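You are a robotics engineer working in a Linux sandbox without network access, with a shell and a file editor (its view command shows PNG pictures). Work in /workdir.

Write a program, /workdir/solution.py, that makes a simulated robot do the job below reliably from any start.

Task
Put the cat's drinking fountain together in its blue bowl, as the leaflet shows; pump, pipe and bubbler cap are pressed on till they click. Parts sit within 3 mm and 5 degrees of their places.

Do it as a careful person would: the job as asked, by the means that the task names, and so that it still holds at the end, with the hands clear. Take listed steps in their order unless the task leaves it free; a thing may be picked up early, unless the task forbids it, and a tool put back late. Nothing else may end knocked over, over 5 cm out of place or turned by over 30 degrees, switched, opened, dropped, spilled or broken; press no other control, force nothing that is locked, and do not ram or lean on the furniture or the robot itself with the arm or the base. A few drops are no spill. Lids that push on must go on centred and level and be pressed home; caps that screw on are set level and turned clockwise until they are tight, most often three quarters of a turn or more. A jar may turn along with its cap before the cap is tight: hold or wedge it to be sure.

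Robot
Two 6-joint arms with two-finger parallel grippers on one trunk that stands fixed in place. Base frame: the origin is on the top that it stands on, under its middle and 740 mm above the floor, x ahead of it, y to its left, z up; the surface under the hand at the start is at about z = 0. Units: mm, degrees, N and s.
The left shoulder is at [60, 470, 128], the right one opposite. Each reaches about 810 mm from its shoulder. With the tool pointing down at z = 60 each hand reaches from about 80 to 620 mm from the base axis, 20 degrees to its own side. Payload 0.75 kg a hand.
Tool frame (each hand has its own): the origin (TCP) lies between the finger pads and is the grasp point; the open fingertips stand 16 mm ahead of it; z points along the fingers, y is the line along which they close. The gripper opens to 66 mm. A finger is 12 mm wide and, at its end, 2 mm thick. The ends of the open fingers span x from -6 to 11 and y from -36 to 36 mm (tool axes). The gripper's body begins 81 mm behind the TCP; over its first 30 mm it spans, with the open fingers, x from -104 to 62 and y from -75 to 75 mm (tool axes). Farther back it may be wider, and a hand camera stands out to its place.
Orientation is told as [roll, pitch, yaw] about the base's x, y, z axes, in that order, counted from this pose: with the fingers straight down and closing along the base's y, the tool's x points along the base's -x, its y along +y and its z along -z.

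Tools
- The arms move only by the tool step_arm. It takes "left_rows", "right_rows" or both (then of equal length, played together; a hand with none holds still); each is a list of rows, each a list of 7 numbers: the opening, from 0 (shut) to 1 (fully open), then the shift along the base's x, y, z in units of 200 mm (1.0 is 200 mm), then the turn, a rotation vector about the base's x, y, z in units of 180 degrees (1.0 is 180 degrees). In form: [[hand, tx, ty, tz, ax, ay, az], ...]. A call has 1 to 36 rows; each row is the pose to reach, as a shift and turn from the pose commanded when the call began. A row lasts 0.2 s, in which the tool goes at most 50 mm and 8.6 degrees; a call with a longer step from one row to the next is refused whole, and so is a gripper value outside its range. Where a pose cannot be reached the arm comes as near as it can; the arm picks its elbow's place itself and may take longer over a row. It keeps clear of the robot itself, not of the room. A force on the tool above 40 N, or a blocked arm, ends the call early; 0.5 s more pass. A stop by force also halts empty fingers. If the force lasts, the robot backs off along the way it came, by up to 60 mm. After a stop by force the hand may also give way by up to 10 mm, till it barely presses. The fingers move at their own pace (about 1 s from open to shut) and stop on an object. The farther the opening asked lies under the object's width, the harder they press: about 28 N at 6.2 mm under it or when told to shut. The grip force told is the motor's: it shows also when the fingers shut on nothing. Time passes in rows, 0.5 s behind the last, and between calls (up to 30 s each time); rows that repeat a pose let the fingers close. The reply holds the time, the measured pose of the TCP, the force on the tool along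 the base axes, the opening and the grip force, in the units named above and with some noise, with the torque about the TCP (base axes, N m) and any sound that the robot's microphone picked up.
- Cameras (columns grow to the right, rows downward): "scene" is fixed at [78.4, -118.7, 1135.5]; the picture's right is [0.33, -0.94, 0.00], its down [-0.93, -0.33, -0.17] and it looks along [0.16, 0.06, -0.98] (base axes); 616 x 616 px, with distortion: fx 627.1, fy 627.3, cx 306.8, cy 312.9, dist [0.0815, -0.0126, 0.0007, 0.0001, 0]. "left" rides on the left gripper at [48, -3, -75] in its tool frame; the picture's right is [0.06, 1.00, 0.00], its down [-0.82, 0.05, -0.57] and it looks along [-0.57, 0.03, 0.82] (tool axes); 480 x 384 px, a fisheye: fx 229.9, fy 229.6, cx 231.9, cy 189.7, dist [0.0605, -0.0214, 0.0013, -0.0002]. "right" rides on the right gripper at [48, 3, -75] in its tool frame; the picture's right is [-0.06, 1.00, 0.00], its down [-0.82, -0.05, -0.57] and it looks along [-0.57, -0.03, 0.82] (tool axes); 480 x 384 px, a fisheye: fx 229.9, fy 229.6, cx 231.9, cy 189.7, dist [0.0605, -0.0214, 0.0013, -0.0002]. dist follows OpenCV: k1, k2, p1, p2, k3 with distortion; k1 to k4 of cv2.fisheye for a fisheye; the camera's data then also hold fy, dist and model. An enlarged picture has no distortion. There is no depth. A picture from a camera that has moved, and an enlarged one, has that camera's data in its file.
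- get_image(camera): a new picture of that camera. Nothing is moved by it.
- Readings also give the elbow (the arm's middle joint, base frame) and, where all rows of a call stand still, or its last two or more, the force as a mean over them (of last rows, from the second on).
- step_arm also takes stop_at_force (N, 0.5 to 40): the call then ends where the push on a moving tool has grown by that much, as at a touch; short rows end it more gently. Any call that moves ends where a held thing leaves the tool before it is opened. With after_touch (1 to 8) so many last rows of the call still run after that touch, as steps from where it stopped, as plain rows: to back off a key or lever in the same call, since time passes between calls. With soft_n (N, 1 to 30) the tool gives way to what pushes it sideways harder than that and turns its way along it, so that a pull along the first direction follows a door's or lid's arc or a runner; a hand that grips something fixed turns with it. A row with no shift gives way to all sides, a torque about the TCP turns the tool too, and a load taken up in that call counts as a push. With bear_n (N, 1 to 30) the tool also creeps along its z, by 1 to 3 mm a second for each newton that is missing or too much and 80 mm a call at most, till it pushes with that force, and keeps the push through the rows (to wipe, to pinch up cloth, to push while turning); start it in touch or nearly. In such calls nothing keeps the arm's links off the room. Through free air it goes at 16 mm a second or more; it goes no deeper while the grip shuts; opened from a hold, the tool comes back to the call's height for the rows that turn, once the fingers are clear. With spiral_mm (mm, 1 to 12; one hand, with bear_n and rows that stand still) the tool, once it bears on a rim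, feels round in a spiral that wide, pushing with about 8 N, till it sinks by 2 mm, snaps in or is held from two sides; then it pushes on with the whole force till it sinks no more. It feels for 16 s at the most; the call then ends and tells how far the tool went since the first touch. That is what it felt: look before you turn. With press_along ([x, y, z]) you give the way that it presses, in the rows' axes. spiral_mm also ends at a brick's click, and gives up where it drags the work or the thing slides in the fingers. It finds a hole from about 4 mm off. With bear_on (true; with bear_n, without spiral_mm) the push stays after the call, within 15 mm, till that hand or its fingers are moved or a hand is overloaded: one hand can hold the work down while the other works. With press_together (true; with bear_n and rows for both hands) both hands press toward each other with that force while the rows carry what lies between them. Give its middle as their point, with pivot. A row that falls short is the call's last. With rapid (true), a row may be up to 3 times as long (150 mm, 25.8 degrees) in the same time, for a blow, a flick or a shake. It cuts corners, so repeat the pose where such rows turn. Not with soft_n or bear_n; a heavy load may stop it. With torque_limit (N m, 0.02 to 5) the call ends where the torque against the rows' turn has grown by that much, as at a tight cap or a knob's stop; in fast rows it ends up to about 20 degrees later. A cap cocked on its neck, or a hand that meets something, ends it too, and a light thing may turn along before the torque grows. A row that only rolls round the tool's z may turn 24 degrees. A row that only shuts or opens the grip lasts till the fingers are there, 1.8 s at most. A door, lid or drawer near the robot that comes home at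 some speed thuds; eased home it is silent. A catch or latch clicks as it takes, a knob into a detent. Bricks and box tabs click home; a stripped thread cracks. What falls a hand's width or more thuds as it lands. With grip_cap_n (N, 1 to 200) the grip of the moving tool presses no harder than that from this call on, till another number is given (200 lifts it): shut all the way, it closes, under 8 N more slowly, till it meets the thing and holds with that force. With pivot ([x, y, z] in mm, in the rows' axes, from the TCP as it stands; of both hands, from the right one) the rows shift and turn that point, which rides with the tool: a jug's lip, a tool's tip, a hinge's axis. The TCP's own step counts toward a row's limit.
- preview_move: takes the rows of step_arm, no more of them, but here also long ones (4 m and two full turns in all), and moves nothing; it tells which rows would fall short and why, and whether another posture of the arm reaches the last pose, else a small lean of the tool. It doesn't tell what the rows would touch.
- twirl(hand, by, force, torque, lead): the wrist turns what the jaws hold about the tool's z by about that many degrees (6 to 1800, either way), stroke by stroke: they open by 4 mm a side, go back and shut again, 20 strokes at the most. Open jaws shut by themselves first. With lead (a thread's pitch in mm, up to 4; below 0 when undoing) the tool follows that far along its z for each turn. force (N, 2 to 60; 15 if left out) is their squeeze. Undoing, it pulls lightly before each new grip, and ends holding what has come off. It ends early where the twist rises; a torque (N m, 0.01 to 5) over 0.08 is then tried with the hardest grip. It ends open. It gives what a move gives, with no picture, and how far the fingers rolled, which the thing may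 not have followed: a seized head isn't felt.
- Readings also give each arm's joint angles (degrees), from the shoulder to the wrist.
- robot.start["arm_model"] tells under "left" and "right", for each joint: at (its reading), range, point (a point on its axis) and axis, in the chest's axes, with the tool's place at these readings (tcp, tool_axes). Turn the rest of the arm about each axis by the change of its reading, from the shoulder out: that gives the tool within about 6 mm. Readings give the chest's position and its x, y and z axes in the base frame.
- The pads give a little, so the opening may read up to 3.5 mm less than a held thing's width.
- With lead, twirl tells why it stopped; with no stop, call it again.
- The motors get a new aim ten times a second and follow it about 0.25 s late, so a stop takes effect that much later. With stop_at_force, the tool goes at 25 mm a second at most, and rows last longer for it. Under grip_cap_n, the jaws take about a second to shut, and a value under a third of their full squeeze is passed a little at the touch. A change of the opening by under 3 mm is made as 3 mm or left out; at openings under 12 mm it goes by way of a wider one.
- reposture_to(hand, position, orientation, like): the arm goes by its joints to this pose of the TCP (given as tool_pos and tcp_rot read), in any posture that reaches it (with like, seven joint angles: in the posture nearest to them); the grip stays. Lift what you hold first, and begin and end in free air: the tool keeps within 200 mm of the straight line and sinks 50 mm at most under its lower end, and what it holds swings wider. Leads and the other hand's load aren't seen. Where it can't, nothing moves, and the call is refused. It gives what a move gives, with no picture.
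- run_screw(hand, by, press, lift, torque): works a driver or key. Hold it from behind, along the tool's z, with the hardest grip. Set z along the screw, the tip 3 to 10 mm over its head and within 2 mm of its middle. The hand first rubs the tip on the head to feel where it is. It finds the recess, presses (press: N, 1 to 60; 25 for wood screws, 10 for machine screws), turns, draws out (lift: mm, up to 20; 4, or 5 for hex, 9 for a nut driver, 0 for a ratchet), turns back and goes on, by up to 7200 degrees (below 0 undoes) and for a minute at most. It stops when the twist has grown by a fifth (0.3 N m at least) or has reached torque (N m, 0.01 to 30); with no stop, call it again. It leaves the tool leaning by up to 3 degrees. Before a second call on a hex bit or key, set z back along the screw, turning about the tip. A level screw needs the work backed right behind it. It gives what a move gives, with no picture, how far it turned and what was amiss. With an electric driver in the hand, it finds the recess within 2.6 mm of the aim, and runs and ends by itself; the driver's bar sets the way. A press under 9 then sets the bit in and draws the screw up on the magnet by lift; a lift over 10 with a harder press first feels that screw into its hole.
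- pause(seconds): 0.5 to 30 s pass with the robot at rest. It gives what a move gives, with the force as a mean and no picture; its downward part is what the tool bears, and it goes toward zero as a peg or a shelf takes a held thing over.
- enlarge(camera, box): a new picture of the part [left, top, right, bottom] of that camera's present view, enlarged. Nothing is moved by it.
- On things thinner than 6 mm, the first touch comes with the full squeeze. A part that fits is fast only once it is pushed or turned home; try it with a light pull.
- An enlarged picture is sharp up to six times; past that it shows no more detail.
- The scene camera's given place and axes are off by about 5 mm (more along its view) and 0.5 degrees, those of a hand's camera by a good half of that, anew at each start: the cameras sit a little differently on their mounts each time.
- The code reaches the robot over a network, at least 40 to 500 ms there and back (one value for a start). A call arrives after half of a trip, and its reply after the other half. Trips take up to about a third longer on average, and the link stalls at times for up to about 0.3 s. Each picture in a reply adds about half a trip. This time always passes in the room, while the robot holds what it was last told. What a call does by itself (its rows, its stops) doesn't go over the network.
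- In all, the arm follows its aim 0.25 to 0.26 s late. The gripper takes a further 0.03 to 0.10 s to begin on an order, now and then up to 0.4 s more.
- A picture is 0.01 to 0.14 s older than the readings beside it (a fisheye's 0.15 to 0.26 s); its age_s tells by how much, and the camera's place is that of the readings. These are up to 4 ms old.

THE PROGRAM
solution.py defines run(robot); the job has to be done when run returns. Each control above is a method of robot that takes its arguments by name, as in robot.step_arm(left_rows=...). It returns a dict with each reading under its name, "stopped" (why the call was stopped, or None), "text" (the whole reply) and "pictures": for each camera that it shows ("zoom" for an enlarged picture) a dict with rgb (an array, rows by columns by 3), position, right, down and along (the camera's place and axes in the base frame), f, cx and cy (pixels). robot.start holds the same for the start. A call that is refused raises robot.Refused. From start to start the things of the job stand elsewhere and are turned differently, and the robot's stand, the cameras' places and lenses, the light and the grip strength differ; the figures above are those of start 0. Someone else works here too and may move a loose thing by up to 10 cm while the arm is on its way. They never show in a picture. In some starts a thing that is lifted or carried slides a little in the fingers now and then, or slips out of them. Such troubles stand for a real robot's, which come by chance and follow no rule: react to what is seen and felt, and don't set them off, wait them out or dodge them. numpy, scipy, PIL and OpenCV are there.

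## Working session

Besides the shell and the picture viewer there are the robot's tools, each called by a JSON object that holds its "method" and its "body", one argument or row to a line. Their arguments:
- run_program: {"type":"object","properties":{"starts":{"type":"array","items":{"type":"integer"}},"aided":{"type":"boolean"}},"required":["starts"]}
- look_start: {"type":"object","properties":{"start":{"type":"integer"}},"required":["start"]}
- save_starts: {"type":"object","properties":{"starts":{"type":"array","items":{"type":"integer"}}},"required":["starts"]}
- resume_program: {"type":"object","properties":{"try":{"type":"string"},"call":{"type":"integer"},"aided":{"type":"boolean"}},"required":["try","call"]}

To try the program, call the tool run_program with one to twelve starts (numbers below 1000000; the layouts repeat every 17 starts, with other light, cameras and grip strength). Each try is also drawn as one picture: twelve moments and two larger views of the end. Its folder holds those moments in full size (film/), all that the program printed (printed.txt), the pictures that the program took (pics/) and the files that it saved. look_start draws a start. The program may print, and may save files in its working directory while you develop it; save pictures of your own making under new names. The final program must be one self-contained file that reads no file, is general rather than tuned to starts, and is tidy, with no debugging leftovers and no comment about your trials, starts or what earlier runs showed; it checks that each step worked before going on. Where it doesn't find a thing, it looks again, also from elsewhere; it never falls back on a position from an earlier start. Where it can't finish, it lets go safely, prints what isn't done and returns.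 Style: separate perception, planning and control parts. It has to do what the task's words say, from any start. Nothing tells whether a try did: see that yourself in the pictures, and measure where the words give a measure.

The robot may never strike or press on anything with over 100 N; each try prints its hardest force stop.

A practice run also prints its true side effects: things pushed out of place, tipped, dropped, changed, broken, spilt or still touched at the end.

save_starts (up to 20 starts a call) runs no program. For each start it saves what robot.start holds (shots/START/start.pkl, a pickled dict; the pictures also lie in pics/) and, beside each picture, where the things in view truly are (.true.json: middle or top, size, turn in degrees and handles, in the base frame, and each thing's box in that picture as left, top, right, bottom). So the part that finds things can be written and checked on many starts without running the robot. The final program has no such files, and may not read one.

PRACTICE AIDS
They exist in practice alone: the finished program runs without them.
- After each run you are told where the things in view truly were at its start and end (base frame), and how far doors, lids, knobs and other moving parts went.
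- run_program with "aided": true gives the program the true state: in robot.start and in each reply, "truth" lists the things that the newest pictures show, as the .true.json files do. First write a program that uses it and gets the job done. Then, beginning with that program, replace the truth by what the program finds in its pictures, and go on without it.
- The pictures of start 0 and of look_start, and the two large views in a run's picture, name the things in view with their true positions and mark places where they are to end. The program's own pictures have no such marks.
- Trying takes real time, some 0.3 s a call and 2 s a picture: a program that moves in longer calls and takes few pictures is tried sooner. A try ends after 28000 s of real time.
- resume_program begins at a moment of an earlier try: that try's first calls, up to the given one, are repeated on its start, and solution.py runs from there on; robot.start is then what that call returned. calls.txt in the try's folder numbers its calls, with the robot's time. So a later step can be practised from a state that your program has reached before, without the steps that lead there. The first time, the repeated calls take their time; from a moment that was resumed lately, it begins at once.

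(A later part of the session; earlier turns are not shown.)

```bash
cd /workdir && cat src/m_job.py
```

```text
# ======================================================================================
# The job: one part after the other, each taken, put in, and checked.
# ======================================================================================

class Step:
    """A part's height in the bowl, how far it slides in to get there, and how far of that it must be pressed."""

    def __init__(self, kind, height, rise, pressed=0):
        self.kind, self.height, self.rise, self.pressed, self.clicks = kind, height, rise, pressed, pressed > 0

    def whereabouts(self, seat):
        """Groups of poses, each with its deviations, of a part let go over its seat: on its way, cocked, or fallen."""
        radius = min(SHAPES[self.kind].radius, 30)
        yield [(shifted(seat, UP), [0.6, 0.6, 2.5, 1, 1, 3]),
               (shifted(seat, UP * self.rise / 2), [0.8, 0.8, self.rise / 3, 2, 2, 3]),
               (shifted(seat, UP * self.rise), [4, 4, 4, 9, 9, 3])]
        yield [(shifted(seat, UP * max(0, self.rise - 0.7 * radius * np.sin(np.radians(tilt))))
                @ pose(rotation=rot_vec(axis)), [3, 3, 3, 6, 6, 3])
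               for tilt, count in ((14, 6), (28, 10)) for axis in circle(tilt, 0, count)]
        floor = max(height for height in FLOORS if height <= self.height)
        yield [(pose(spot), [9, 9, 3, 5, 5, 3]) for spot in circle(46, floor, 12)]


FLOORS = (8, 53, 78)  # the heights of the bowl's, the tray's and the dish's floor
STEPS = (Step("pump", 8, 6, 2), Step("sleeve", 14, 28), Step("pipe", 42, 14, 2), Step("tray", 50, 82),
         Step("pod", 53, 6), Step("pod", 53, 6), Step("pod", 53, 6), Step("dish", 75, 57), Step("ring", 95, 37),
         Step("cup", 105, 27), Step("cap", 122, 10, 6.5))
ATTEMPTS = 8


class GiveUp(Exception):
    """The job cannot be finished."""


class Job:
    """Carries out the steps, and starts a step afresh from what is seen whenever it goes wrong."""

    def __init__(self, robot):
        self.robot, chest = robot, np.array(robot.start["chest position"])
        self.world = World({side: Linkage(robot.start["arm_model"][side], chest) for side in SIDES})
        self.sounds = Counter()
        self.arms = {side: Arm(robot, side, self.world, self.sounds) for side in SIDES}
        self.scout = Scout(self.world, self.arms, ["bowl"] + [step.kind for step in STEPS])
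        self.fountain = self.scout.fountain
        self.pockets = list(POCKET_PLACES)
        self.steps = list(STEPS)
        self.taken = None  # the part last taken up, as it stood
        self.delivery = None  # the arm and the seat, while a part is in the fountain and not yet found home

    @property
    def clicks(self):
        """How many joints have been heard to take since the last part was found clicked home."""
        return self.sounds["snap"] + self.sounds["click"]

    @property
    def clicked(self):
        """Whether those are more than have been heard to come apart."""
        return self.clicks > self.sounds["pop"]

    def seats(self, step):
        """The poses in the fountain where the step's part may go."""
        return [pose(place + UP * step.height) for place in (self.pockets if step.kind == "pod" else [0])]

    def find(self, kind, spot):
        """Tells whether a loose thing of a kind is known, after a search if none is."""
        if not self.scout.known(kind):
            self.scout.search(kind, spot)
        return bool(self.scout.known(kind))

    def lose(self, thing, reason):
        self.world.remove(thing)
        raise Mishap(f"the {thing.kind} {reason}", thing.pose[:3, 3])

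    # ---- Taking a part up and setting it down ----

    def fetch(self, step):
        """Takes up a part for the step, so that it can be put in. Returns the arm."""
        targets = [self.fountain.pose @ seat for seat in self.seats(step)]
        for _ in range(3):
            grasp, direct = plan_fetch(self.world, self.scout.known(step.kind), targets, step.rise)
            if grasp is None:
                break
            arm = self.lift(self.take(grasp), step)
            if direct:
                return arm
            self.set_down(arm, [grasp.target])
        raise GiveUp(f"the {step.kind} cannot be taken up as it lies")

    def take(self, grasp):
        """Closes the fingers on a part. Returns the arm."""
        arm, thing, hold = self.arms[grasp.side], grasp.thing, HOLDS[grasp.thing.kind]
        trace("=====", thing.kind, grasp.side, round(np.degrees(np.arctan2(grasp.grip[0, 2], -grasp.grip[2, 2]))), "%.1f" % grasp.cost, max(a.reply["time_s"] for a in self.arms.values()))  # dev
        grip = inverse(thing.pose) @ grasp.source @ grasp.grip
        self.scout.other(arm).park()
        hover = shifted(thing.pose @ grip, UP * HOVER)
        roomy = Space(self.world, arm.side, thing).room(arm.link.solve(hover), Hull(FULL_OPENING)) > 8
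        arm.opening = FULL_OPENING if roomy else hold.opening
        arm.travel(hover)
        for height, enough, tolerance, moves in ((14, FOUND, ROUGH, 2), (0, GLIMPSED, PINCH, 5)):
            if not self.scout.observe_again(arm.look(thing.corners), thing, enough):
                self.lose(thing, "is not where it was")
            arm.opening = hold.opening
            left = arm.steer(PINCH_POINT, shifted(thing.pose @ grip @ PINCH_POINT, UP * height), tolerance, moves)
            trace("at", height, left)  # dev
            if np.abs(left[:3]).max() > 4 + height / 4:
                self.world.blocked[arm.side].append(arm.q)
                self.lose(thing, "could not be reached")
        if hold.soft:
            arm.pinch(hold)
        else:
            arm.grip(0)
        trace("gap", arm.gap, arm.reply[arm.side + "_gripper_force"])  # dev
        if not 0.8 * hold.width < arm.gap < hold.width + 3:
            self.lose(thing, "is not between the fingers")
        self.world.remove(thing)
        place = inverse(arm.tool) @ thing.pose
        place[1, 3] -= apply(place, UP * hold.height)[1]
        arm.load, self.taken = Thing(thing.kind, place), thing
        return arm

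    def lift(self, arm, step):
        """Lifts the held part clear of the table, or off the fountain, and checks that it came along."""
        foot = apply(arm.tool, arm.load.pose[:3, 3])
        over_bowl = np.linalg.norm(foot[:2] - self.fountain.pose[:2, 3]) < SHAPES["bowl"].radius
        arm.rise(max(HOVER, over_bowl * (step.height + step.rise + 20 - foot[2])))
        self.check_hold(arm)
        return arm

    def check_hold(self, arm, view=None):
        """Measures the held part in the fingers; sets it down for a new grip if it can't be made out."""
        if not self.scout.check_load(arm, view or arm.look(apply(arm.tool, arm.load.corners))):
            self.set_down(arm)
            raise Mishap("the part could not be made out in the fingers")

    def choose_pose(self, arm, places, rise):
        """Of the places, the one that suits the held part best, turned about its axis to suit the arm."""
        space, grip, heights = Space(self.world, arm.side), inverse(arm.load.pose), (0, rise / 2, rise + 25)
        for caution in CAUTIONS[:3]:
            hull = Hull(HOLDS[arm.load.kind].release, caution=caution)
            place = best_pose(space, places, grip, hull, heights, spacing=15 if caution == 1 else 5)[1]
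            if place is not None:
                return place
        return None

    def set_down(self, arm, places=()):
        """Leaves the held part on the table, at one of the places or else on any free patch."""
        load, self.delivery = arm.load, None
        patches = resting_places(self.world, self.taken, standing=not is_lying(arm.tool @ load.pose))
        options = (self.choose_pose(arm, [place], 20) for place in chain(places, patches))
        place = next((place for place in options if place is not None), None)
        if place is None:
            raise Mishap(f"there is no room to set the {load.kind} down")
        arm.travel(shifted(place, UP * 35) @ inverse(load.pose))
        arm.steer(load.pose, shifted(place, UP * 7), ROUGH, moves=2)
        left = arm.steer(load.pose, place, PINCH * [3, 3, 1, 1, 1, 2], moves=3)
        trace("set down", left)  # dev
        load.pose = shifted(place, -left[:3] * [1, 1, 0])
        self.world.add_resting(load)
        arm.release()
        arm.rise(HOVER)
        if not self.scout.observe_again(arm.look(load.corners), load):
            self.lose(load, "did not stay where it was put")

    # ---- Putting a part in ----

    def sight(self, arm):
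        """Measures the held part against its seat; the other hand looks where the part hides the bowl."""
        load, fountain = arm.load, self.fountain
        points = np.vstack([fountain.corners, apply(arm.tool, load.corners)])
        wide = SHAPES[load.kind].radius > 60
        view = arm.look(apply(arm.tool, load.corners) if wide else points)
        axis = load.pose[:3, 2]
        self.check_hold(arm, None if HOLDS[load.kind].soft else view)
        if angle_between(axis, load.pose[:3, 2]) > 7:
            raise Mishap(f"the {load.kind} has turned in the fingers")
        if wide:
            view = self.scout.other(arm).look(points)
        if not self.scout.observe_again(view, fountain):
            self.lose(fountain, "is not where it was")
        if wide:
            self.scout.watch_load(view, arm)

    def insert(self, arm, step):
        """Carries the held part over its seat, looks before it goes below the fountain's top, and puts it in."""
        target = self.choose_pose(arm, [self.fountain.pose @ seat for seat in self.seats(step)], step.rise)
        if target is None:
            self.set_down(arm)
            raise Mishap(f"the {step.kind} cannot be put in as it is held")
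        seat, watcher = inverse(self.fountain.pose) @ target, self.scout.other(arm)
        if SHAPES[step.kind].radius > 60:
            watcher.travel(viewpoint(self.world, watcher.side, apply(self.fountain.pose, UP * 100), 370, 55))
        else:
            watcher.park()
        poised = shifted(seat, UP * (step.rise + 30))
        under_top = self.fountain.corners[:, 2].max() + 25 - poised[2, 3]
        if under_top > 5:
            arm.travel(self.fountain.pose @ poised @ inverse(arm.load.pose), above=under_top)
            self.sight(arm)
        arm.travel(self.fountain.pose @ poised @ inverse(arm.load.pose))
        self.delivery = arm, seat
        self.enter(arm, step)
        if step.clicks:
            self.press_home(arm)
        elif HOLDS[step.kind].soft:
            self.tamp(arm, step)
        else:
            if step.rise > 12:
                self.steer(arm.load.pose, 2, SLIDE)
            arm.bear(3, 1.6)
        if arm.load: trace("home", self.steer(arm.load.pose, 0, FINE, 0), arm.reply[arm.side + "_ft_force"], arm.gap)  # dev
        arm.release()
        arm.rise(step.rise + 25)

    def steer(self, frame, height, tolerance, moves=1):
        """Brings a frame on the delivering tool to a height over the seat. Returns what is left of the way."""
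        arm, seat = self.delivery
        return arm.steer(frame, shifted(self.fountain.pose @ seat, UP * height), tolerance, moves)

    def shortfall(self, height):
        """How far the held part is from a height over its seat: three shifts and three turns."""
        arm, seat = self.delivery
        return difference(arm.tool @ arm.load.pose, shifted(self.fountain.pose @ seat, UP * height))

    def enter(self, arm, step):
        """Lines the held part up over its seat and starts it on its way in."""
        load, soft = arm.load, HOLDS[step.kind].soft
        depth = step.rise - 10 if soft else max(step.rise - 8, step.pressed)

        self.sight(arm)
        for _ in range(3):
            self.steer(load.pose, step.rise + 9, FINE * [2, 2, 1.5, 1, 1, 1], 3)
            self.sight(arm)
            left = self.steer(load.pose, step.rise + 4, FINE, 7)  # dev
            trace("aligned", left)  # dev
            truth(arm, step.kind)  # dev
            self.steer(load.pose, step.rise + 4, FINE, 7)  # final
            self.steer(load.pose, depth, FINE)
            if soft:
                self.check_hold(arm)
            elif self.shortfall(depth)[2] > 3.5:
                self.steer(load.pose, depth, FINE)
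            short = self.shortfall(depth)
            trace("entered", -short, arm.reply[arm.side + "_ft_force"], arm.gap)  # dev
            if np.linalg.norm(short[3:5]) > 13:
                arm.rise(30)
                raise Mishap(f"the {step.kind} has caught and turned")
            if short[2] < 4.5 and np.linalg.norm(short[:2]) < 3.2:
                return
        if not soft:
            arm.bear(8, 1.0, spiral_mm=4)
            if self.shortfall(depth)[2] < 4.5:
                return
        arm.rise(30)
        self.set_down(arm)
        raise Mishap(f"the {step.kind} did not find its way in")

    def press_home(self, arm):
        """Presses harder and harder till the held part clicks, then eases off."""
        for force in (7, 14, 19, 23, 27, 30):
            if not self.clicked and arm.reply[arm.side + "_ft_force"][2] < 30:
                arm.push(force)
                trace("pushed", force, dict(self.sounds), arm.reply[arm.side + "_ft_force"], arm.reply[arm.side + "_wrist_torque"], self.steer(arm.load.pose, 0, FINE, 0))  # dev
        arm.push(0)

    def tamp(self, arm, step):
        """Lets a soft part go once it is on its way, and follows it down with the fingertips as far as it goes."""
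        hold, frame = HOLDS[step.kind], arm.load.pose
        top = SHAPES[step.kind].height - hold.height
        arm.release()
        self.steer(frame, step.rise + top, FINE * [2, 2, 1.5, 1, 1, 1], 2)
        arm.grip(hold.tamp)
        for height in (step.rise - 17, 1):
            left = self.steer(frame, top + height, SLIDE)
            trace("tamped", left, arm.gap, arm.reply[arm.side + "_ft_force"])  # dev
            if left[2] < -6:
                break

    def take_in_fountain(self, step, place):
        """Takes hold of the step's part where it stands in the fountain. Returns the arm."""
        thing = Thing(step.kind, self.fountain.pose @ place)
        self.world.add(thing, [2, 2, 2, 4, 4, 1])
        try:
            seats = [self.fountain.pose @ seat for seat in self.seats(step)]
            grasps = (plan_grasp(self.world, thing, seats, step.rise, caution) for caution in CAUTIONS)
            grasp = next(filter(None, grasps), None)
            if grasp is None:
                raise GiveUp(f"the {step.kind} is not home and cannot be taken up again")
            return self.take(grasp)
        finally:
            if thing in self.world.things:
                self.world.remove(thing)

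    def press_again(self, step, place):
        """Takes hold of a part that stands on its joint, and presses it home with all that is under it."""
        arm = self.take_in_fountain(step, place)
        self.delivery = arm, self.delivery[1]
        self.press_home(arm)
        arm.release()
        arm.rise(step.rise + 25)

    def inspect(self, arm, step, seat):
        """Looks at a seat from the side, if need be from above. Returns the part's pose in the fountain, or None."""
        fountain, shape = self.fountain, SHAPES[step.kind]
        arm.opening = FULL_OPENING
        for slant in (26 if step.height < 60 else 42, 12):
            middle = apply(fountain.pose @ seat, UP * shape.height / 2)
            arm.travel(viewpoint(self.world, arm.side, middle, 170 + shape.radius, slant))
            view = arm.look(np.vstack([fountain.corners, middle + UP * (step.rise + shape.height)]))
            fountain.model.bodies.append((shape, seat))
            seen = self.scout.observe_again(view, fountain)
            fountain.model.bodies.pop()
            if not (seen or self.scout.observe_again(view, fountain)):
                self.lose(fountain, "is not where it was")
            place = self.scout.locate(view, shape, step.whereabouts(seat))
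            truth(arm, step.kind)  # dev
            if place is not None:
                return place
        return None

    def find_fallen(self, step):
        """Looks in the fountain for a part that is nowhere on the table."""
        arm = min(self.arms.values(), key=lambda arm: np.linalg.norm(arm.link.shoulder - self.fountain.pose[:3, 3]))
        seat = self.seats(step)[0]
        self.scout.other(arm).park()
        if self.inspect(arm, step, seat) is None:
            raise GiveUp(f"the {step.kind} is nowhere to be seen")
        self.delivery = arm, seat

    def confirm(self, step):
        """Checks the part that was last left on the fountain, and presses it or puts it in anew till it is home."""
        for attempt in range(4):
            arm, seat = self.delivery
            place = self.inspect(arm, step, seat)
            if place is None:
                self.delivery = None
                raise Mishap(f"the {step.kind} is not at its place", self.fountain.pose[:3, 3])
            seated = (angle_between(place[:3, 2], UP) < 4.5
                      and np.linalg.norm(place[:3, 3] - seat[:3, 3]) < (5.0 if step.clicks else 2.8))
            if seated and (not step.clicks or self.clicked or self.clicks and attempt >= 2):
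                return self.record(step, place)
            print(f"The {step.kind} is not home yet.")
            if seated and attempt != 2:
                self.press_again(step, place)
            else:
                self.insert(self.lift(self.take_in_fountain(step, place), step), step)
        raise Mishap(f"the {step.kind} does not go home")

    def record(self, step, place):
        """Counts a part that is home as a piece of the fountain from now on."""
        seat, self.delivery = self.delivery[1], None
        if step.clicks:
            self.sounds.clear()
        if step.kind == "tray":
            self.fountain.pose = spun(self.fountain.pose, bearing(place[:3, 0]))
            self.world.doubt(self.fountain, [0, 0, 0, 0, 0, 2])
        if step.kind == "pod":
            self.pockets = [pocket for pocket in self.pockets if np.linalg.norm(pocket[:2] - seat[:2, 3]) > 10]
        self.fountain.model.bodies.append((SHAPES[step.kind], pose(seat[:3, 3])))
        self.scout.needed[step.kind] -= 1

    # ---- The whole job ----

    def fit(self, spot):
        """Does the next step, from wherever it has got to."""
        step = self.steps[0]
        if not self.find("bowl", spot):
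            raise GiveUp("the bowl is nowhere to be seen")
        holder = next((arm for arm in self.arms.values() if arm.load), None)
        if not (holder or self.delivery or self.find(step.kind, spot)):
            self.find_fallen(step)
        if holder or not self.delivery:
            self.insert(holder or self.fetch(step), step)
        self.confirm(step)
        self.steps.pop(0)

    def survey(self, spot):
        self.stand_clear(spot)
        self.scout.search()

    def stand_clear(self, spot):
        """Leaves anything that is held on the table, and takes both hands away."""
        for arm in self.arms.values():
            if arm.load:
                self.set_down(arm)
            arm.park()

    def recover(self):
        """Gets the hands clear after a mishap."""
        for arm in self.arms.values():
            if not arm.load:
                arm.release()
            if arm.tool[2, 3] < 200:
                arm.rise(min(70, 205 - arm.tool[2, 3]))

    def persist(self, action):
        """Repeats an action till it passes without a mishap, telling it where the last one happened."""
        what = spot = None
        for _ in range(ATTEMPTS):
            try:
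                if what:
                    print(f"Looking again: {what}.")
                    self.recover()
                return action(spot)
            except Mishap as mishap:
                trace("MISHAP", mishap.args)  # dev
                what, spot = mishap.args
            except (self.robot.Refused, np.linalg.LinAlgError, cv2.error) as error:
                trace("MISHAP", repr(error))  # dev
                what, spot = f"a picture could not be used ({error})", None
        raise GiveUp(what)

    def run(self):
        try:
            self.persist(self.survey)
            while self.steps:
                self.persist(self.fit)
            print("The fountain is put together.")
        except GiveUp as reason:
            print(f"Stopping: {reason}. Not done: {', '.join(step.kind for step in self.steps)}.")
        try:
            self.persist(self.stand_clear)
        except GiveUp as reason:
            print(f"The hands could not be taken clear: {reason}.")


def run(robot):
    Job(robot).run()
```

```bash
cd /workdir && cat src/a_geometry.py src/b_shapes.py src/c_edges.py
```

```text
"""Puts the cat's drinking fountain together in its bowl, in the order of the leaflet."""
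import re
from collections import Counter
from itertools import chain, islice, product

import cv2
import numpy as np
from scipy import ndimage
from scipy.linalg import block_diag
from scipy.spatial.transform import Rotation

# ======================================================================================
# Geometry. Lengths are in mm, angles in degrees, poses are 4 x 4 matrices.
# ======================================================================================

UP = np.array([0.0, 0.0, 1.0])
TOOL_DOWN = np.diag([-1.0, 1.0, -1.0])


def unit(v):
    v = np.asarray(v, float)
    return v / (np.linalg.norm(v, axis=-1, keepdims=True) + 1e-12)


def rot_y(angle):
    c, s = np.cos(np.radians(angle)), np.sin(np.radians(angle))
    return np.array([[c, 0, s], [0, 1.0, 0], [-s, 0, c]])


def rot_z(angle):
    c, s = np.cos(np.radians(angle)), np.sin(np.radians(angle))
    return np.array([[c, -s, 0], [s, c, 0], [0, 0, 1.0]])


def rot_vec(vector):
    return Rotation.from_rotvec(vector, degrees=True).as_matrix()


def vec_of(rotation):
    return Rotation.from_matrix(rotation).as_rotvec(degrees=True)


def angle_between(a, b):
    return float(np.degrees(np.arccos(np.clip(unit(a) @ unit(b), -1, 1))))


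def rot_between(a, b):
    """The shortest turn that takes direction a to direction b."""
    return rot_vec(unit(np.cross(a, b) + [1e-12, 0, 0]) * angle_between(a, b))


def bearing(v):
    return float(np.degrees(np.arctan2(v[1], v[0])))


def pose(position=(0, 0, 0), rotation=np.eye(3)):
    matrix = np.eye(4)
    matrix[:3, :3], matrix[:3, 3] = rotation, position
    return matrix


def inverse(matrix):
    return pose(-matrix[:3, :3].T @ matrix[:3, 3], matrix[:3, :3].T)


def apply(matrix, points):
    return np.asarray(points, float) @ matrix[:3, :3].T + matrix[:3, 3]


def shifted(matrix, shift):
    return pose(matrix[:3, 3] + shift, matrix[:3, :3])


def spun(matrix, spin):
    """The pose turned about its own z."""
    return matrix @ pose(rotation=rot_z(spin))


def twist(six):
    """A small pose change from three shifts and a rotation vector."""
    return pose(six[:3], rot_vec(six[3:]))


def six_of(matrix):
    return np.r_[matrix[:3, 3], vec_of(matrix[:3, :3])]


def nudged(matrix, six):
    """The pose shifted and turned about its own origin, in the base's axes."""
    return pose(matrix[:3, 3] + six[:3], rot_vec(six[3:]) @ matrix[:3, :3])


def difference(target, matrix):
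    """The shift and turn, in the base's axes, that nudge the pose to the target."""
    return np.r_[target[:3, 3] - matrix[:3, 3], vec_of(target[:3, :3] @ matrix[:3, :3].T)]


def carried(lever):
    """Maps a body's small shift and turn at one point to those at the end of the lever."""
    matrix = np.eye(6)
    matrix[:3, 3:] = np.radians(np.cross(np.eye(3), lever)).T
    return matrix


def circle(radius, height, count, centre=(0, 0)):
    a = np.arange(count) * 2 * np.pi / count
    return np.stack([centre[0] + radius * np.cos(a), centre[1] + radius * np.sin(a),
                     np.full(count, float(height))], 1)


def tool_rotation(heading, lean):
    """Fingers down and leaning toward the heading; the hand camera looks that way too."""
    return rot_z(heading) @ rot_y(-lean) @ TOOL_DOWN


# ======================================================================================
# The parts: bodies of revolution, standing on z = 0 as they are to be fitted.
# ======================================================================================

class Shape:
    """A cross-section of (radius, height, weight) corners, anticlockwise, and painted circles.

    The weight tells how well a corner shows where it does not lie on the outline.
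    """

    def __init__(self, section, marks=(), fittings=()):
        section = np.array(section, float)
        self.start, self.end = section[:, :2], np.roll(section[:, :2], -1, 0)
        faces = (self.end - self.start)[:, ::-1] * [1, -1]
        self.edges = [(*corner, np.array([faces[i - 1], faces[i]])) for i, corner in enumerate(section) if corner[0]]
        self.edges += [(*mark, np.zeros((2, 2))) for mark in marks]
        self.fittings = fittings
        self.radius, self.height = section[:, 0].max(), section[:, 1].max()

    def outline(self, eye, spacing):
        """Points, tangents and weights along the edges and the outline seen from the eye."""
        points, tangents, weights = [], [], []
        for radius, height, weight, faces in self.edges:
            ring = circle(radius, height, int(np.clip(2 * np.pi * radius / spacing, 14, 150)))
            sight = np.stack([ring[:, :2] @ eye[:2] / radius - radius, eye[2] - ring[:, 2]], 1)
            weight = np.where((sight @ faces.T).prod(1) < 0, max(weight, 1.0), weight)
            ring = ring[weight > 0]
            points.append(ring)
            tangents.append(unit(ring[:, [1, 0, 2]] * [-1, 1, 0]))
            weights.append(weight[weight > 0])
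        reach, facing = np.hypot(eye[0], eye[1]) + 1e-9, np.arctan2(eye[1], eye[0])
        for (r0, z0), (r1, z1) in zip(self.start, self.end):
            if z1 - z0 < 2.6 or r0 == 0:
                continue
            cosine = (r0 + (r1 - r0) / (z1 - z0) * (eye[2] - z0)) / reach
            if abs(cosine) >= 1:
                continue
            count = max(1, int((z1 - z0) / spacing))
            t = (np.arange(count)[:, None] + 0.5) / count
            for a in facing + np.arccos(cosine) * np.array([1, -1]):
                foot = np.array([r0 * np.cos(a), r0 * np.sin(a), z0])
                span = np.array([r1 * np.cos(a), r1 * np.sin(a), z1]) - foot
                points.append(foot + t * span)
                tangents.append(np.tile(unit(span), (count, 1)))
                weights.append(np.ones(count))
        for shape, place in self.fittings:
            p, t, w = shape.outline(eye - place, spacing)
            points.append(p + place)
            tangents.append(t)
            weights.append(w)
        return np.vstack(points), np.vstack(tangents), np.concatenate(weights)

    def hides(self, points, eye):
        """Which of the points this body hides from the eye."""
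        ray = unit(eye - points)
        hidden = np.zeros(len(points), bool)
        middle = UP * self.height / 2 - points
        miss = np.linalg.norm(np.cross(middle, ray), axis=1)
        near = miss < np.hypot(self.radius, self.height / 2)
        p, d = points[near, None, :], ray[near, None, :]
        (r0, z0), (r1, z1) = self.start.T, self.end.T
        flat = z0 == z1
        slope = (r1 - r0) / np.where(flat, 1, z1 - z0)
        base, growth = r0 + slope * (p[..., 2] - z0), slope * d[..., 2]
        a = d[..., 0] ** 2 + d[..., 1] ** 2 - growth ** 2
        b = p[..., 0] * d[..., 0] + p[..., 1] * d[..., 1] - base * growth
        c = p[..., 0] ** 2 + p[..., 1] ** 2 - base ** 2
        limit = np.linalg.norm(eye - p, axis=-1)
        with np.errstate(all="ignore"):
            t = (z0 - p[..., 2]) / d[..., 2]
            r = np.hypot(p[..., 0] + t * d[..., 0], p[..., 1] + t * d[..., 1])
            hit = flat & (t > 0.3) & (t < limit) & ((r - r0) * (r - r1) < 0)
            root = np.sqrt(b * b - a * c)
            for t in ((-b + root) / a, (-b - root) / a):
                z = p[..., 2] + t * d[..., 2]
                hit |= ~flat & (t > 0.3) & (t < limit) & ((z - z0) * (z - z1) < 0)
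        hidden[near] = hit.any(1)
        for shape, place in self.fittings:
            hidden |= shape.hides(points - place, eye - place)
        return hidden

    def distance(self, points):
        """How far the points are outside the body; negative inside."""
        flat = np.stack([np.hypot(points[:, 0], points[:, 1]), points[:, 2]], 1)[:, None] - self.start
        side = self.end - self.start
        t = np.clip((flat * side).sum(2) / (side * side).sum(1), 0, 1)
        distance = np.linalg.norm(flat - t[..., None] * side, axis=2).min(1)
        level = (flat[..., 1] < 0) != (flat[..., 1] < side[:, 1])
        beyond = (flat[..., 0] * side[:, 1] - flat[..., 1] * side[:, 0]) * side[:, 1] < 0
        distance *= 1 - (level & beyond).sum(1) % 2 * 2
        for shape, place in self.fittings:
            distance = np.minimum(distance, shape.distance(points - place))
        return distance


POCKET_CIRCLE, TRAY_FLOOR = 47.0, 3.0
POCKET = Shape([(23.8, 3, 0.4), (23.8, 9, 1), (22.0, 9, 0.7), (20.8, 7.8, 0.2), (20.8, 3.3, 0.4)])
POCKET_PLACES = circle(POCKET_CIRCLE, 0, 3)
SHAPES = {
    "bowl": Shape([(0, 0, 0), (80, 0, 0), (82.4, 4, 0), (87.4, 78, 0), (86.8, 80, 0), (83.7, 80, 0.4),
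                   (81.6, 50, 0.7), (75.1, 50, 0.8), (74.1, 8, 0.5), (26.5, 8, 0.3), (26.5, 13.8, 1),
                   (23.9, 13.6, 0.8), (22.6, 12.2, 0), (22.6, 8, 0.1), (0, 8, 0)]),
    "pump": Shape([(0, 0, 0), (20.7, 0, 0), (22, 1.3, 1), (22, 32.4, 1), (20.5, 34, 0.5), (6, 34, 0.3),
                   (6, 46, 0.4), (4.8, 48, 0.4), (0, 48, 0)], marks=[(22.2, 12, 1), (22.2, 24, 1)]),
    "sleeve": Shape([(22.9, 1.5, 0.5), (24.2, 0, 0), (29.5, 0, 1), (29.5, 26, 1), (22.9, 26, 1)]),
    "pipe": Shape([(7.4, 0, 0.7), (12, 0, 1), (12, 6, 1), (9, 6, 0.5), (9, 88.1, 0.5), (7.8, 90, 0.6),
                   (6.2, 90, 1), (6.2, 1.2, 0)]),
    "tray": Shape([(9.7, 1.7, 0.7), (11.2, 0, 0), (78, 0, 0), (79.5, 1.4, 0.7), (79.5, 8, 1), (76.5, 8, 1),
                   (76.5, 3, 0.3), (15, 3, 0.5), (15, 24, 1), (9.7, 24, 1)],
                  fittings=[(POCKET, place) for place in POCKET_PLACES]),
    "pod": Shape([(0, 0, 0), (19, 0, 0), (20, 1, 1), (20, 16, 1), (19, 17, 0.4), (0, 17, 0)],
                 marks=[(16.5, 17.05, 1.5)]),
    "dish": Shape([(9.7, 1.7, 0.7), (11.2, 0, 0), (78, 0, 0), (82, 5, 0), (89, 5, 0), (89, 8, 0.7), (78.3, 8, 1),
                   (75.5, 3, 0.5), (16, 3, 0.7), (16, 20, 1), (9.7, 20, 1.5)]),
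    "ring": Shape([(9.4, 1.2, 0.5), (10.8, 0, 0), (14.8, 0, 0), (16, 1.2, 1), (16, 8.8, 0.1), (14.8, 10, 0.3),
                   (10.8, 10, 0.3), (9.4, 8.8, 0.5)]),
    "cup": Shape([(9.7, 1.6, 0.7), (11.2, 0, 0), (20, 0, 0), (21, 1.4, 0.3), (29, 10, 1), (29, 20, 1), (26, 20, 1),
                  (26, 10, 0.6), (20, 4, 0.6), (9.7, 4, 1)]),
    "cap": Shape([(9.3, 0, 0), (16, 0, 1), (16, 15, 0.2), (12.2, 20, 0), (7, 22.3, 0), (3.5, 23, 1.5),
                  (0, 23, 0), (0, 14, 0), (9.3, 14, 0)]),
}


# ======================================================================================
# Perception: pictures, and fitting known edges to them.
# ======================================================================================

FISHEYE_RADIUS = 258


class View:
    """A hand camera's picture, plain or enlarged, and the pose that is taken for its camera."""

    def __init__(self, picture):
        self.rgb = picture["rgb"].astype(np.float32)
        self.size = np.array(self.rgb.shape[1::-1])
        self.focal = np.array([picture["f"], picture.get("fy", picture["f"])])
        self.centre = np.array([picture["cx"], picture["cy"]])
        self.fisheye, self.dist = picture.get("model") == "fisheye", picture.get("dist")
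        u, _, vt = np.linalg.svd(np.array([picture["right"], picture["down"], picture["along"]]).T)
        self.pose = pose(picture["position"], u @ vt)
        self.clear = np.ones(self.rgb.shape[:2], np.uint8)
        if self.fisheye:
            self.clear[:] = 0
            cv2.circle(self.clear, tuple(int(c) for c in self.centre), FISHEYE_RADIUS, 1, -1)

    def bent(self, angle):
        """How far from the centre, in focal lengths, a ray at this angle to the axis shows."""
        if self.fisheye:
            angle = np.minimum(angle, 1.6)
            return angle * np.polyval([*self.dist[::-1], 1], angle ** 2)
        return np.tan(np.minimum(angle, 1.35))

    def pixels(self, points):
        """Where points, given in the camera's frame, show in the picture."""
        r = np.linalg.norm(points[..., :2], axis=-1, keepdims=True) + 1e-9
        return points[..., :2] / r * self.bent(np.arctan2(r, points[..., 2:])) * self.focal + self.centre

    def project(self, points):
        return self.pixels(apply(inverse(self.pose), points))

    def ground(self, pixels, height):
        """Where the pixels' rays meet a level plane."""
        flat = (pixels - self.centre) / self.focal
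        angles = np.linspace(0, 1.35, 400)
        angle = np.interp(np.linalg.norm(flat, axis=-1, keepdims=True), self.bent(angles), angles)
        rays = np.concatenate([unit(flat) * np.sin(angle), np.cos(angle)], -1) @ self.pose[:3, :3].T
        return self.pose[:3, 3] + rays * (height - self.pose[2, 3]) / np.minimum(rays[..., 2:], -1e-3)

    def shows(self, pixels):
        u, v = np.moveaxis(np.round(pixels).astype(int), -1, 0)
        inside = (u > 1) & (v > 1) & (u < self.size[0] - 2) & (v < self.size[1] - 2)
        return inside & (self.clear[np.where(inside, v, 0), np.where(inside, u, 0)] > 0)

    def cover(self, points):
        """The mask of the convex outline round the points."""
        mask = np.zeros_like(self.clear)
        cv2.fillConvexPoly(mask, cv2.convexHull(self.project(points).round().astype(np.int32)), 1)
        return mask > 0


def sample(image, pixels):
    """The image at the pixels, of any array shape, interpolated."""
    flat = pixels.reshape(-1, 2).astype(np.float32)
    grid = np.vstack([flat, np.zeros((-len(flat) % 1024, 2), np.float32)]).reshape(-1, 1024, 2)
    values = cv2.remap(image, grid, None, cv2.INTER_LINEAR, borderMode=cv2.BORDER_REPLICATE)
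    return values.reshape(len(grid) * 1024, -1)[:len(flat)].reshape(*pixels.shape[:-1], -1)


class Model:
    """Bodies that move as one: (shape, pose in the model) pairs."""

    def __init__(self, bodies):
        self.bodies = list(bodies)

    def corners(self, place):
        """Points round the model's outside, when it stands at the place."""
        return np.vstack([apply(place @ body, circle(radius, height, 16))
                          for shape, body in self.bodies for radius, height in shape.start])

    def hides(self, points, eye):
        hidden = np.zeros(len(points), bool)
        for shape, place in self.bodies:
            back = inverse(place)
            hidden |= shape.hides(apply(back, points), apply(back, eye))
        return hidden

    def outline(self, eye, focal):
        """The edges that can be seen from the eye, about every four pixels."""
        pieces = []
        for shape, place in self.bodies:
            local = apply(inverse(place), eye)
            points, tangents, weights = shape.outline(local, 4 * np.linalg.norm(local) / focal)
            pieces.append((apply(place, points), tangents @ place[:3, :3].T, weights))
        points, tangents, weights = (np.concatenate(part) for part in zip(*pieces))
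        seen = ~self.hides(points + 0.02 * unit(eye - points), eye)
        return points[seen], tangents[seen], weights[seen]


class Pinched(Model):
    """A soft part that is squeezed oval, by so much along a direction of its own."""

    def __init__(self, shape, direction, squeeze):
        super().__init__([(shape, pose())])
        self.stretch = np.eye(3) - np.outer(direction, direction) * squeeze / (2 * shape.radius)

    def outline(self, eye, focal):
        points, tangents, weights = super().outline(np.linalg.solve(self.stretch, eye), focal)
        return points @ self.stretch, unit(tangents @ self.stretch), weights


class EdgeProbe:
    """The picture's edges across each edge point of a model at a given pose."""

    STEP = 0.5

    def __init__(self, view, model, place, reach, screens=()):
        to_camera = inverse(view.pose) @ place
        eye = inverse(to_camera)[:3, 3]
        points, tangents, weights = model.outline(eye, view.focal[0])
        keep = view.shows(view.pixels(apply(to_camera, points)))
        for screen, screen_place in screens:
            back = inverse(screen_place) @ place
            keep[keep] = ~screen.hides(apply(back, points[keep]), apply(back, eye))
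        self.points, tangents, self.weights = points[keep], tangents[keep], weights[keep]
        self.count = len(self.points)
        if self.count < 8:
            self.count = 0
            return

        def image_of(p):
            return view.pixels(apply(to_camera, p))

        self.pixels = image_of(self.points)
        along = unit(image_of(self.points + 0.05 * tangents) - self.pixels)
        self.normals = along[:, ::-1] * [1, -1]
        moves = [np.tile(axis, (self.count, 1)) for axis in np.eye(3)]
        moves += [np.radians(np.cross(axis, self.points)) for axis in np.eye(3)]
        self.slopes = np.stack([((image_of(self.points + 0.01 * move) - self.pixels) * self.normals).sum(1) * 100
                                for move in moves], 1)
        self.offsets = np.arange(-reach, reach + 0.1, self.STEP)
        line = self.pixels[:, None] + self.offsets[:, None] * self.normals[:, None]
        colour = np.mean([sample(view.rgb, line + side * along[:, None]) for side in (-1.6, 0, 1.6)], 0)
        change = np.linalg.norm(ndimage.gaussian_filter1d(colour, 1.3, axis=1, order=1), axis=2) / self.STEP
        change *= view.shows(line)
        left, middle, right = change[:, :-2], change[:, 1:-1], change[:, 2:]
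        row, column = np.nonzero((middle > left) & (middle >= right) & (left > 0) & (right > 0))
        a, b, c = left[row, column], middle[row, column], right[row, column]
        contrast = b / (ndimage.uniform_filter1d(colour.mean(2), 7, axis=1)[row, column + 1] + 25)
        self.peaks = np.zeros(change.shape)
        self.places = np.tile(self.offsets, (self.count, 1))
        self.peaks[row, column + 1] = contrast ** 2 / (contrast ** 2 + 0.07 ** 2)
        self.places[row, column + 1] += self.STEP * 0.5 * (a - c) / (a - 2 * b + c)

    def attraction(self, width):
        """For each offset of each point: how well its best edge suits, and where that edge lies."""
        best, target = np.zeros(self.peaks.shape), np.zeros(self.peaks.shape)
        span = int(np.ceil(2.5 * width / self.STEP))
        peaks, places = (np.pad(table, ((0, 0), (span, span))) for table in (self.peaks, self.places))
        for start in range(2 * span + 1):
            window = slice(start, start + len(self.offsets))
            suits = peaks[:, window] * np.exp(-0.5 * ((places[:, window] - self.offsets) / width) ** 2)
            better = suits > best
            best[better], target[better] = suits[better], places[:, window][better]
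        return best, target

    def pull(self, tables, changes):
        index = np.round((changes @ self.slopes.T - self.offsets[0]) / self.STEP).astype(int)
        inside = (index >= 0) & (index < len(self.offsets))
        rows, index = np.arange(self.count), np.where(inside, index, 0)
        return tables[0][rows, index] * inside * self.weights, tables[1][rows, index]


class Fit:
    """A model's fitted pose, the edges' information and pull there, and the share of edges found."""

    def __init__(self, place, information, pull, support, count):
        self.pose, self.information, self.pull = place, information, pull
        self.support, self.count = support, count


EDGE_NOISE = 1.5


def fit_model(views, model, guess, spread, screens=(), tries=120):
    """Fits the model's pose to the edges in the views.

    spread is the doubt in the guess: a 6 x 6 covariance or six deviations, in the model's axes.
    screens are (model, pose) pairs that may hide it. Many starting poses are tried at once.
    """
    spread = np.asarray(spread, float)
    covariance = np.diag(spread ** 2) if spread.ndim == 1 else spread
    covariance = covariance + 1e-6 * np.eye(6)
    prior = np.linalg.inv(covariance)
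    scatter = np.random.default_rng(0).multivariate_normal(np.zeros(6), covariance, tries)
    scatter[0] = 0
    place = guess
    for stage in range(3):
        probes = [EdgeProbe(view, model, place, 4, screens) for view in views]
        views_used = [view for view, probe in zip(views, probes) if probe.count]
        probes = [probe for probe in probes if probe.count]
        if not probes:
            return Fit(guess, np.zeros((6, 6)), np.zeros(6), 0.0, 0)
        changes, widths = np.zeros((1, 6)), (1.0, 0.7, 0.7)
        if stage < 2:
            changes = scatter
            doubt = max(np.percentile((scatter @ probe.slopes.T).std(0), 80) for probe in probes)
            if stage == 1:
                changes, doubt = scatter[:tries // 3] * min(1, 2.0 / (doubt + 1e-6)), min(doubt, 2.0)
            probes = [EdgeProbe(view, model, place, int(min(2.5 * doubt + 4, 60)), screens) for view in views_used]
            widths = np.geomspace(np.clip(doubt / 3, 1.0, 4.0), 0.8, 4)
        so_far = six_of(inverse(guess) @ place)
        for width in widths:
            tables = [probe.attraction(width) for probe in probes]
            for _ in range(4):
                information, push = np.zeros((len(changes), 6, 6)), np.zeros((len(changes), 6))
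                score = np.zeros(len(changes))
                for probe, table in zip(probes, tables):
                    weight, target = probe.pull(table, changes)
                    pairs = (probe.slopes[:, :, None] * probe.slopes[:, None, :]).reshape(-1, 36)
                    information += (weight @ pairs).reshape(-1, 6, 6) / EDGE_NOISE ** 2
                    push += (weight * target) @ probe.slopes / EDGE_NOISE ** 2
                    score += weight.sum(1)
                changes = np.linalg.solve(information + prior, (push - prior @ so_far)[..., None])[..., 0]
        total = changes + so_far
        best = np.argmax(score - 0.5 * ((total @ prior) * total).sum(1))
        place = place @ twist(changes[best])
    weight_sum = sum(probe.weights.sum() for probe in probes)
    return Fit(place, information[best], prior @ total[best], score[best] / weight_sum,
               sum(probe.count for probe in probes))
```

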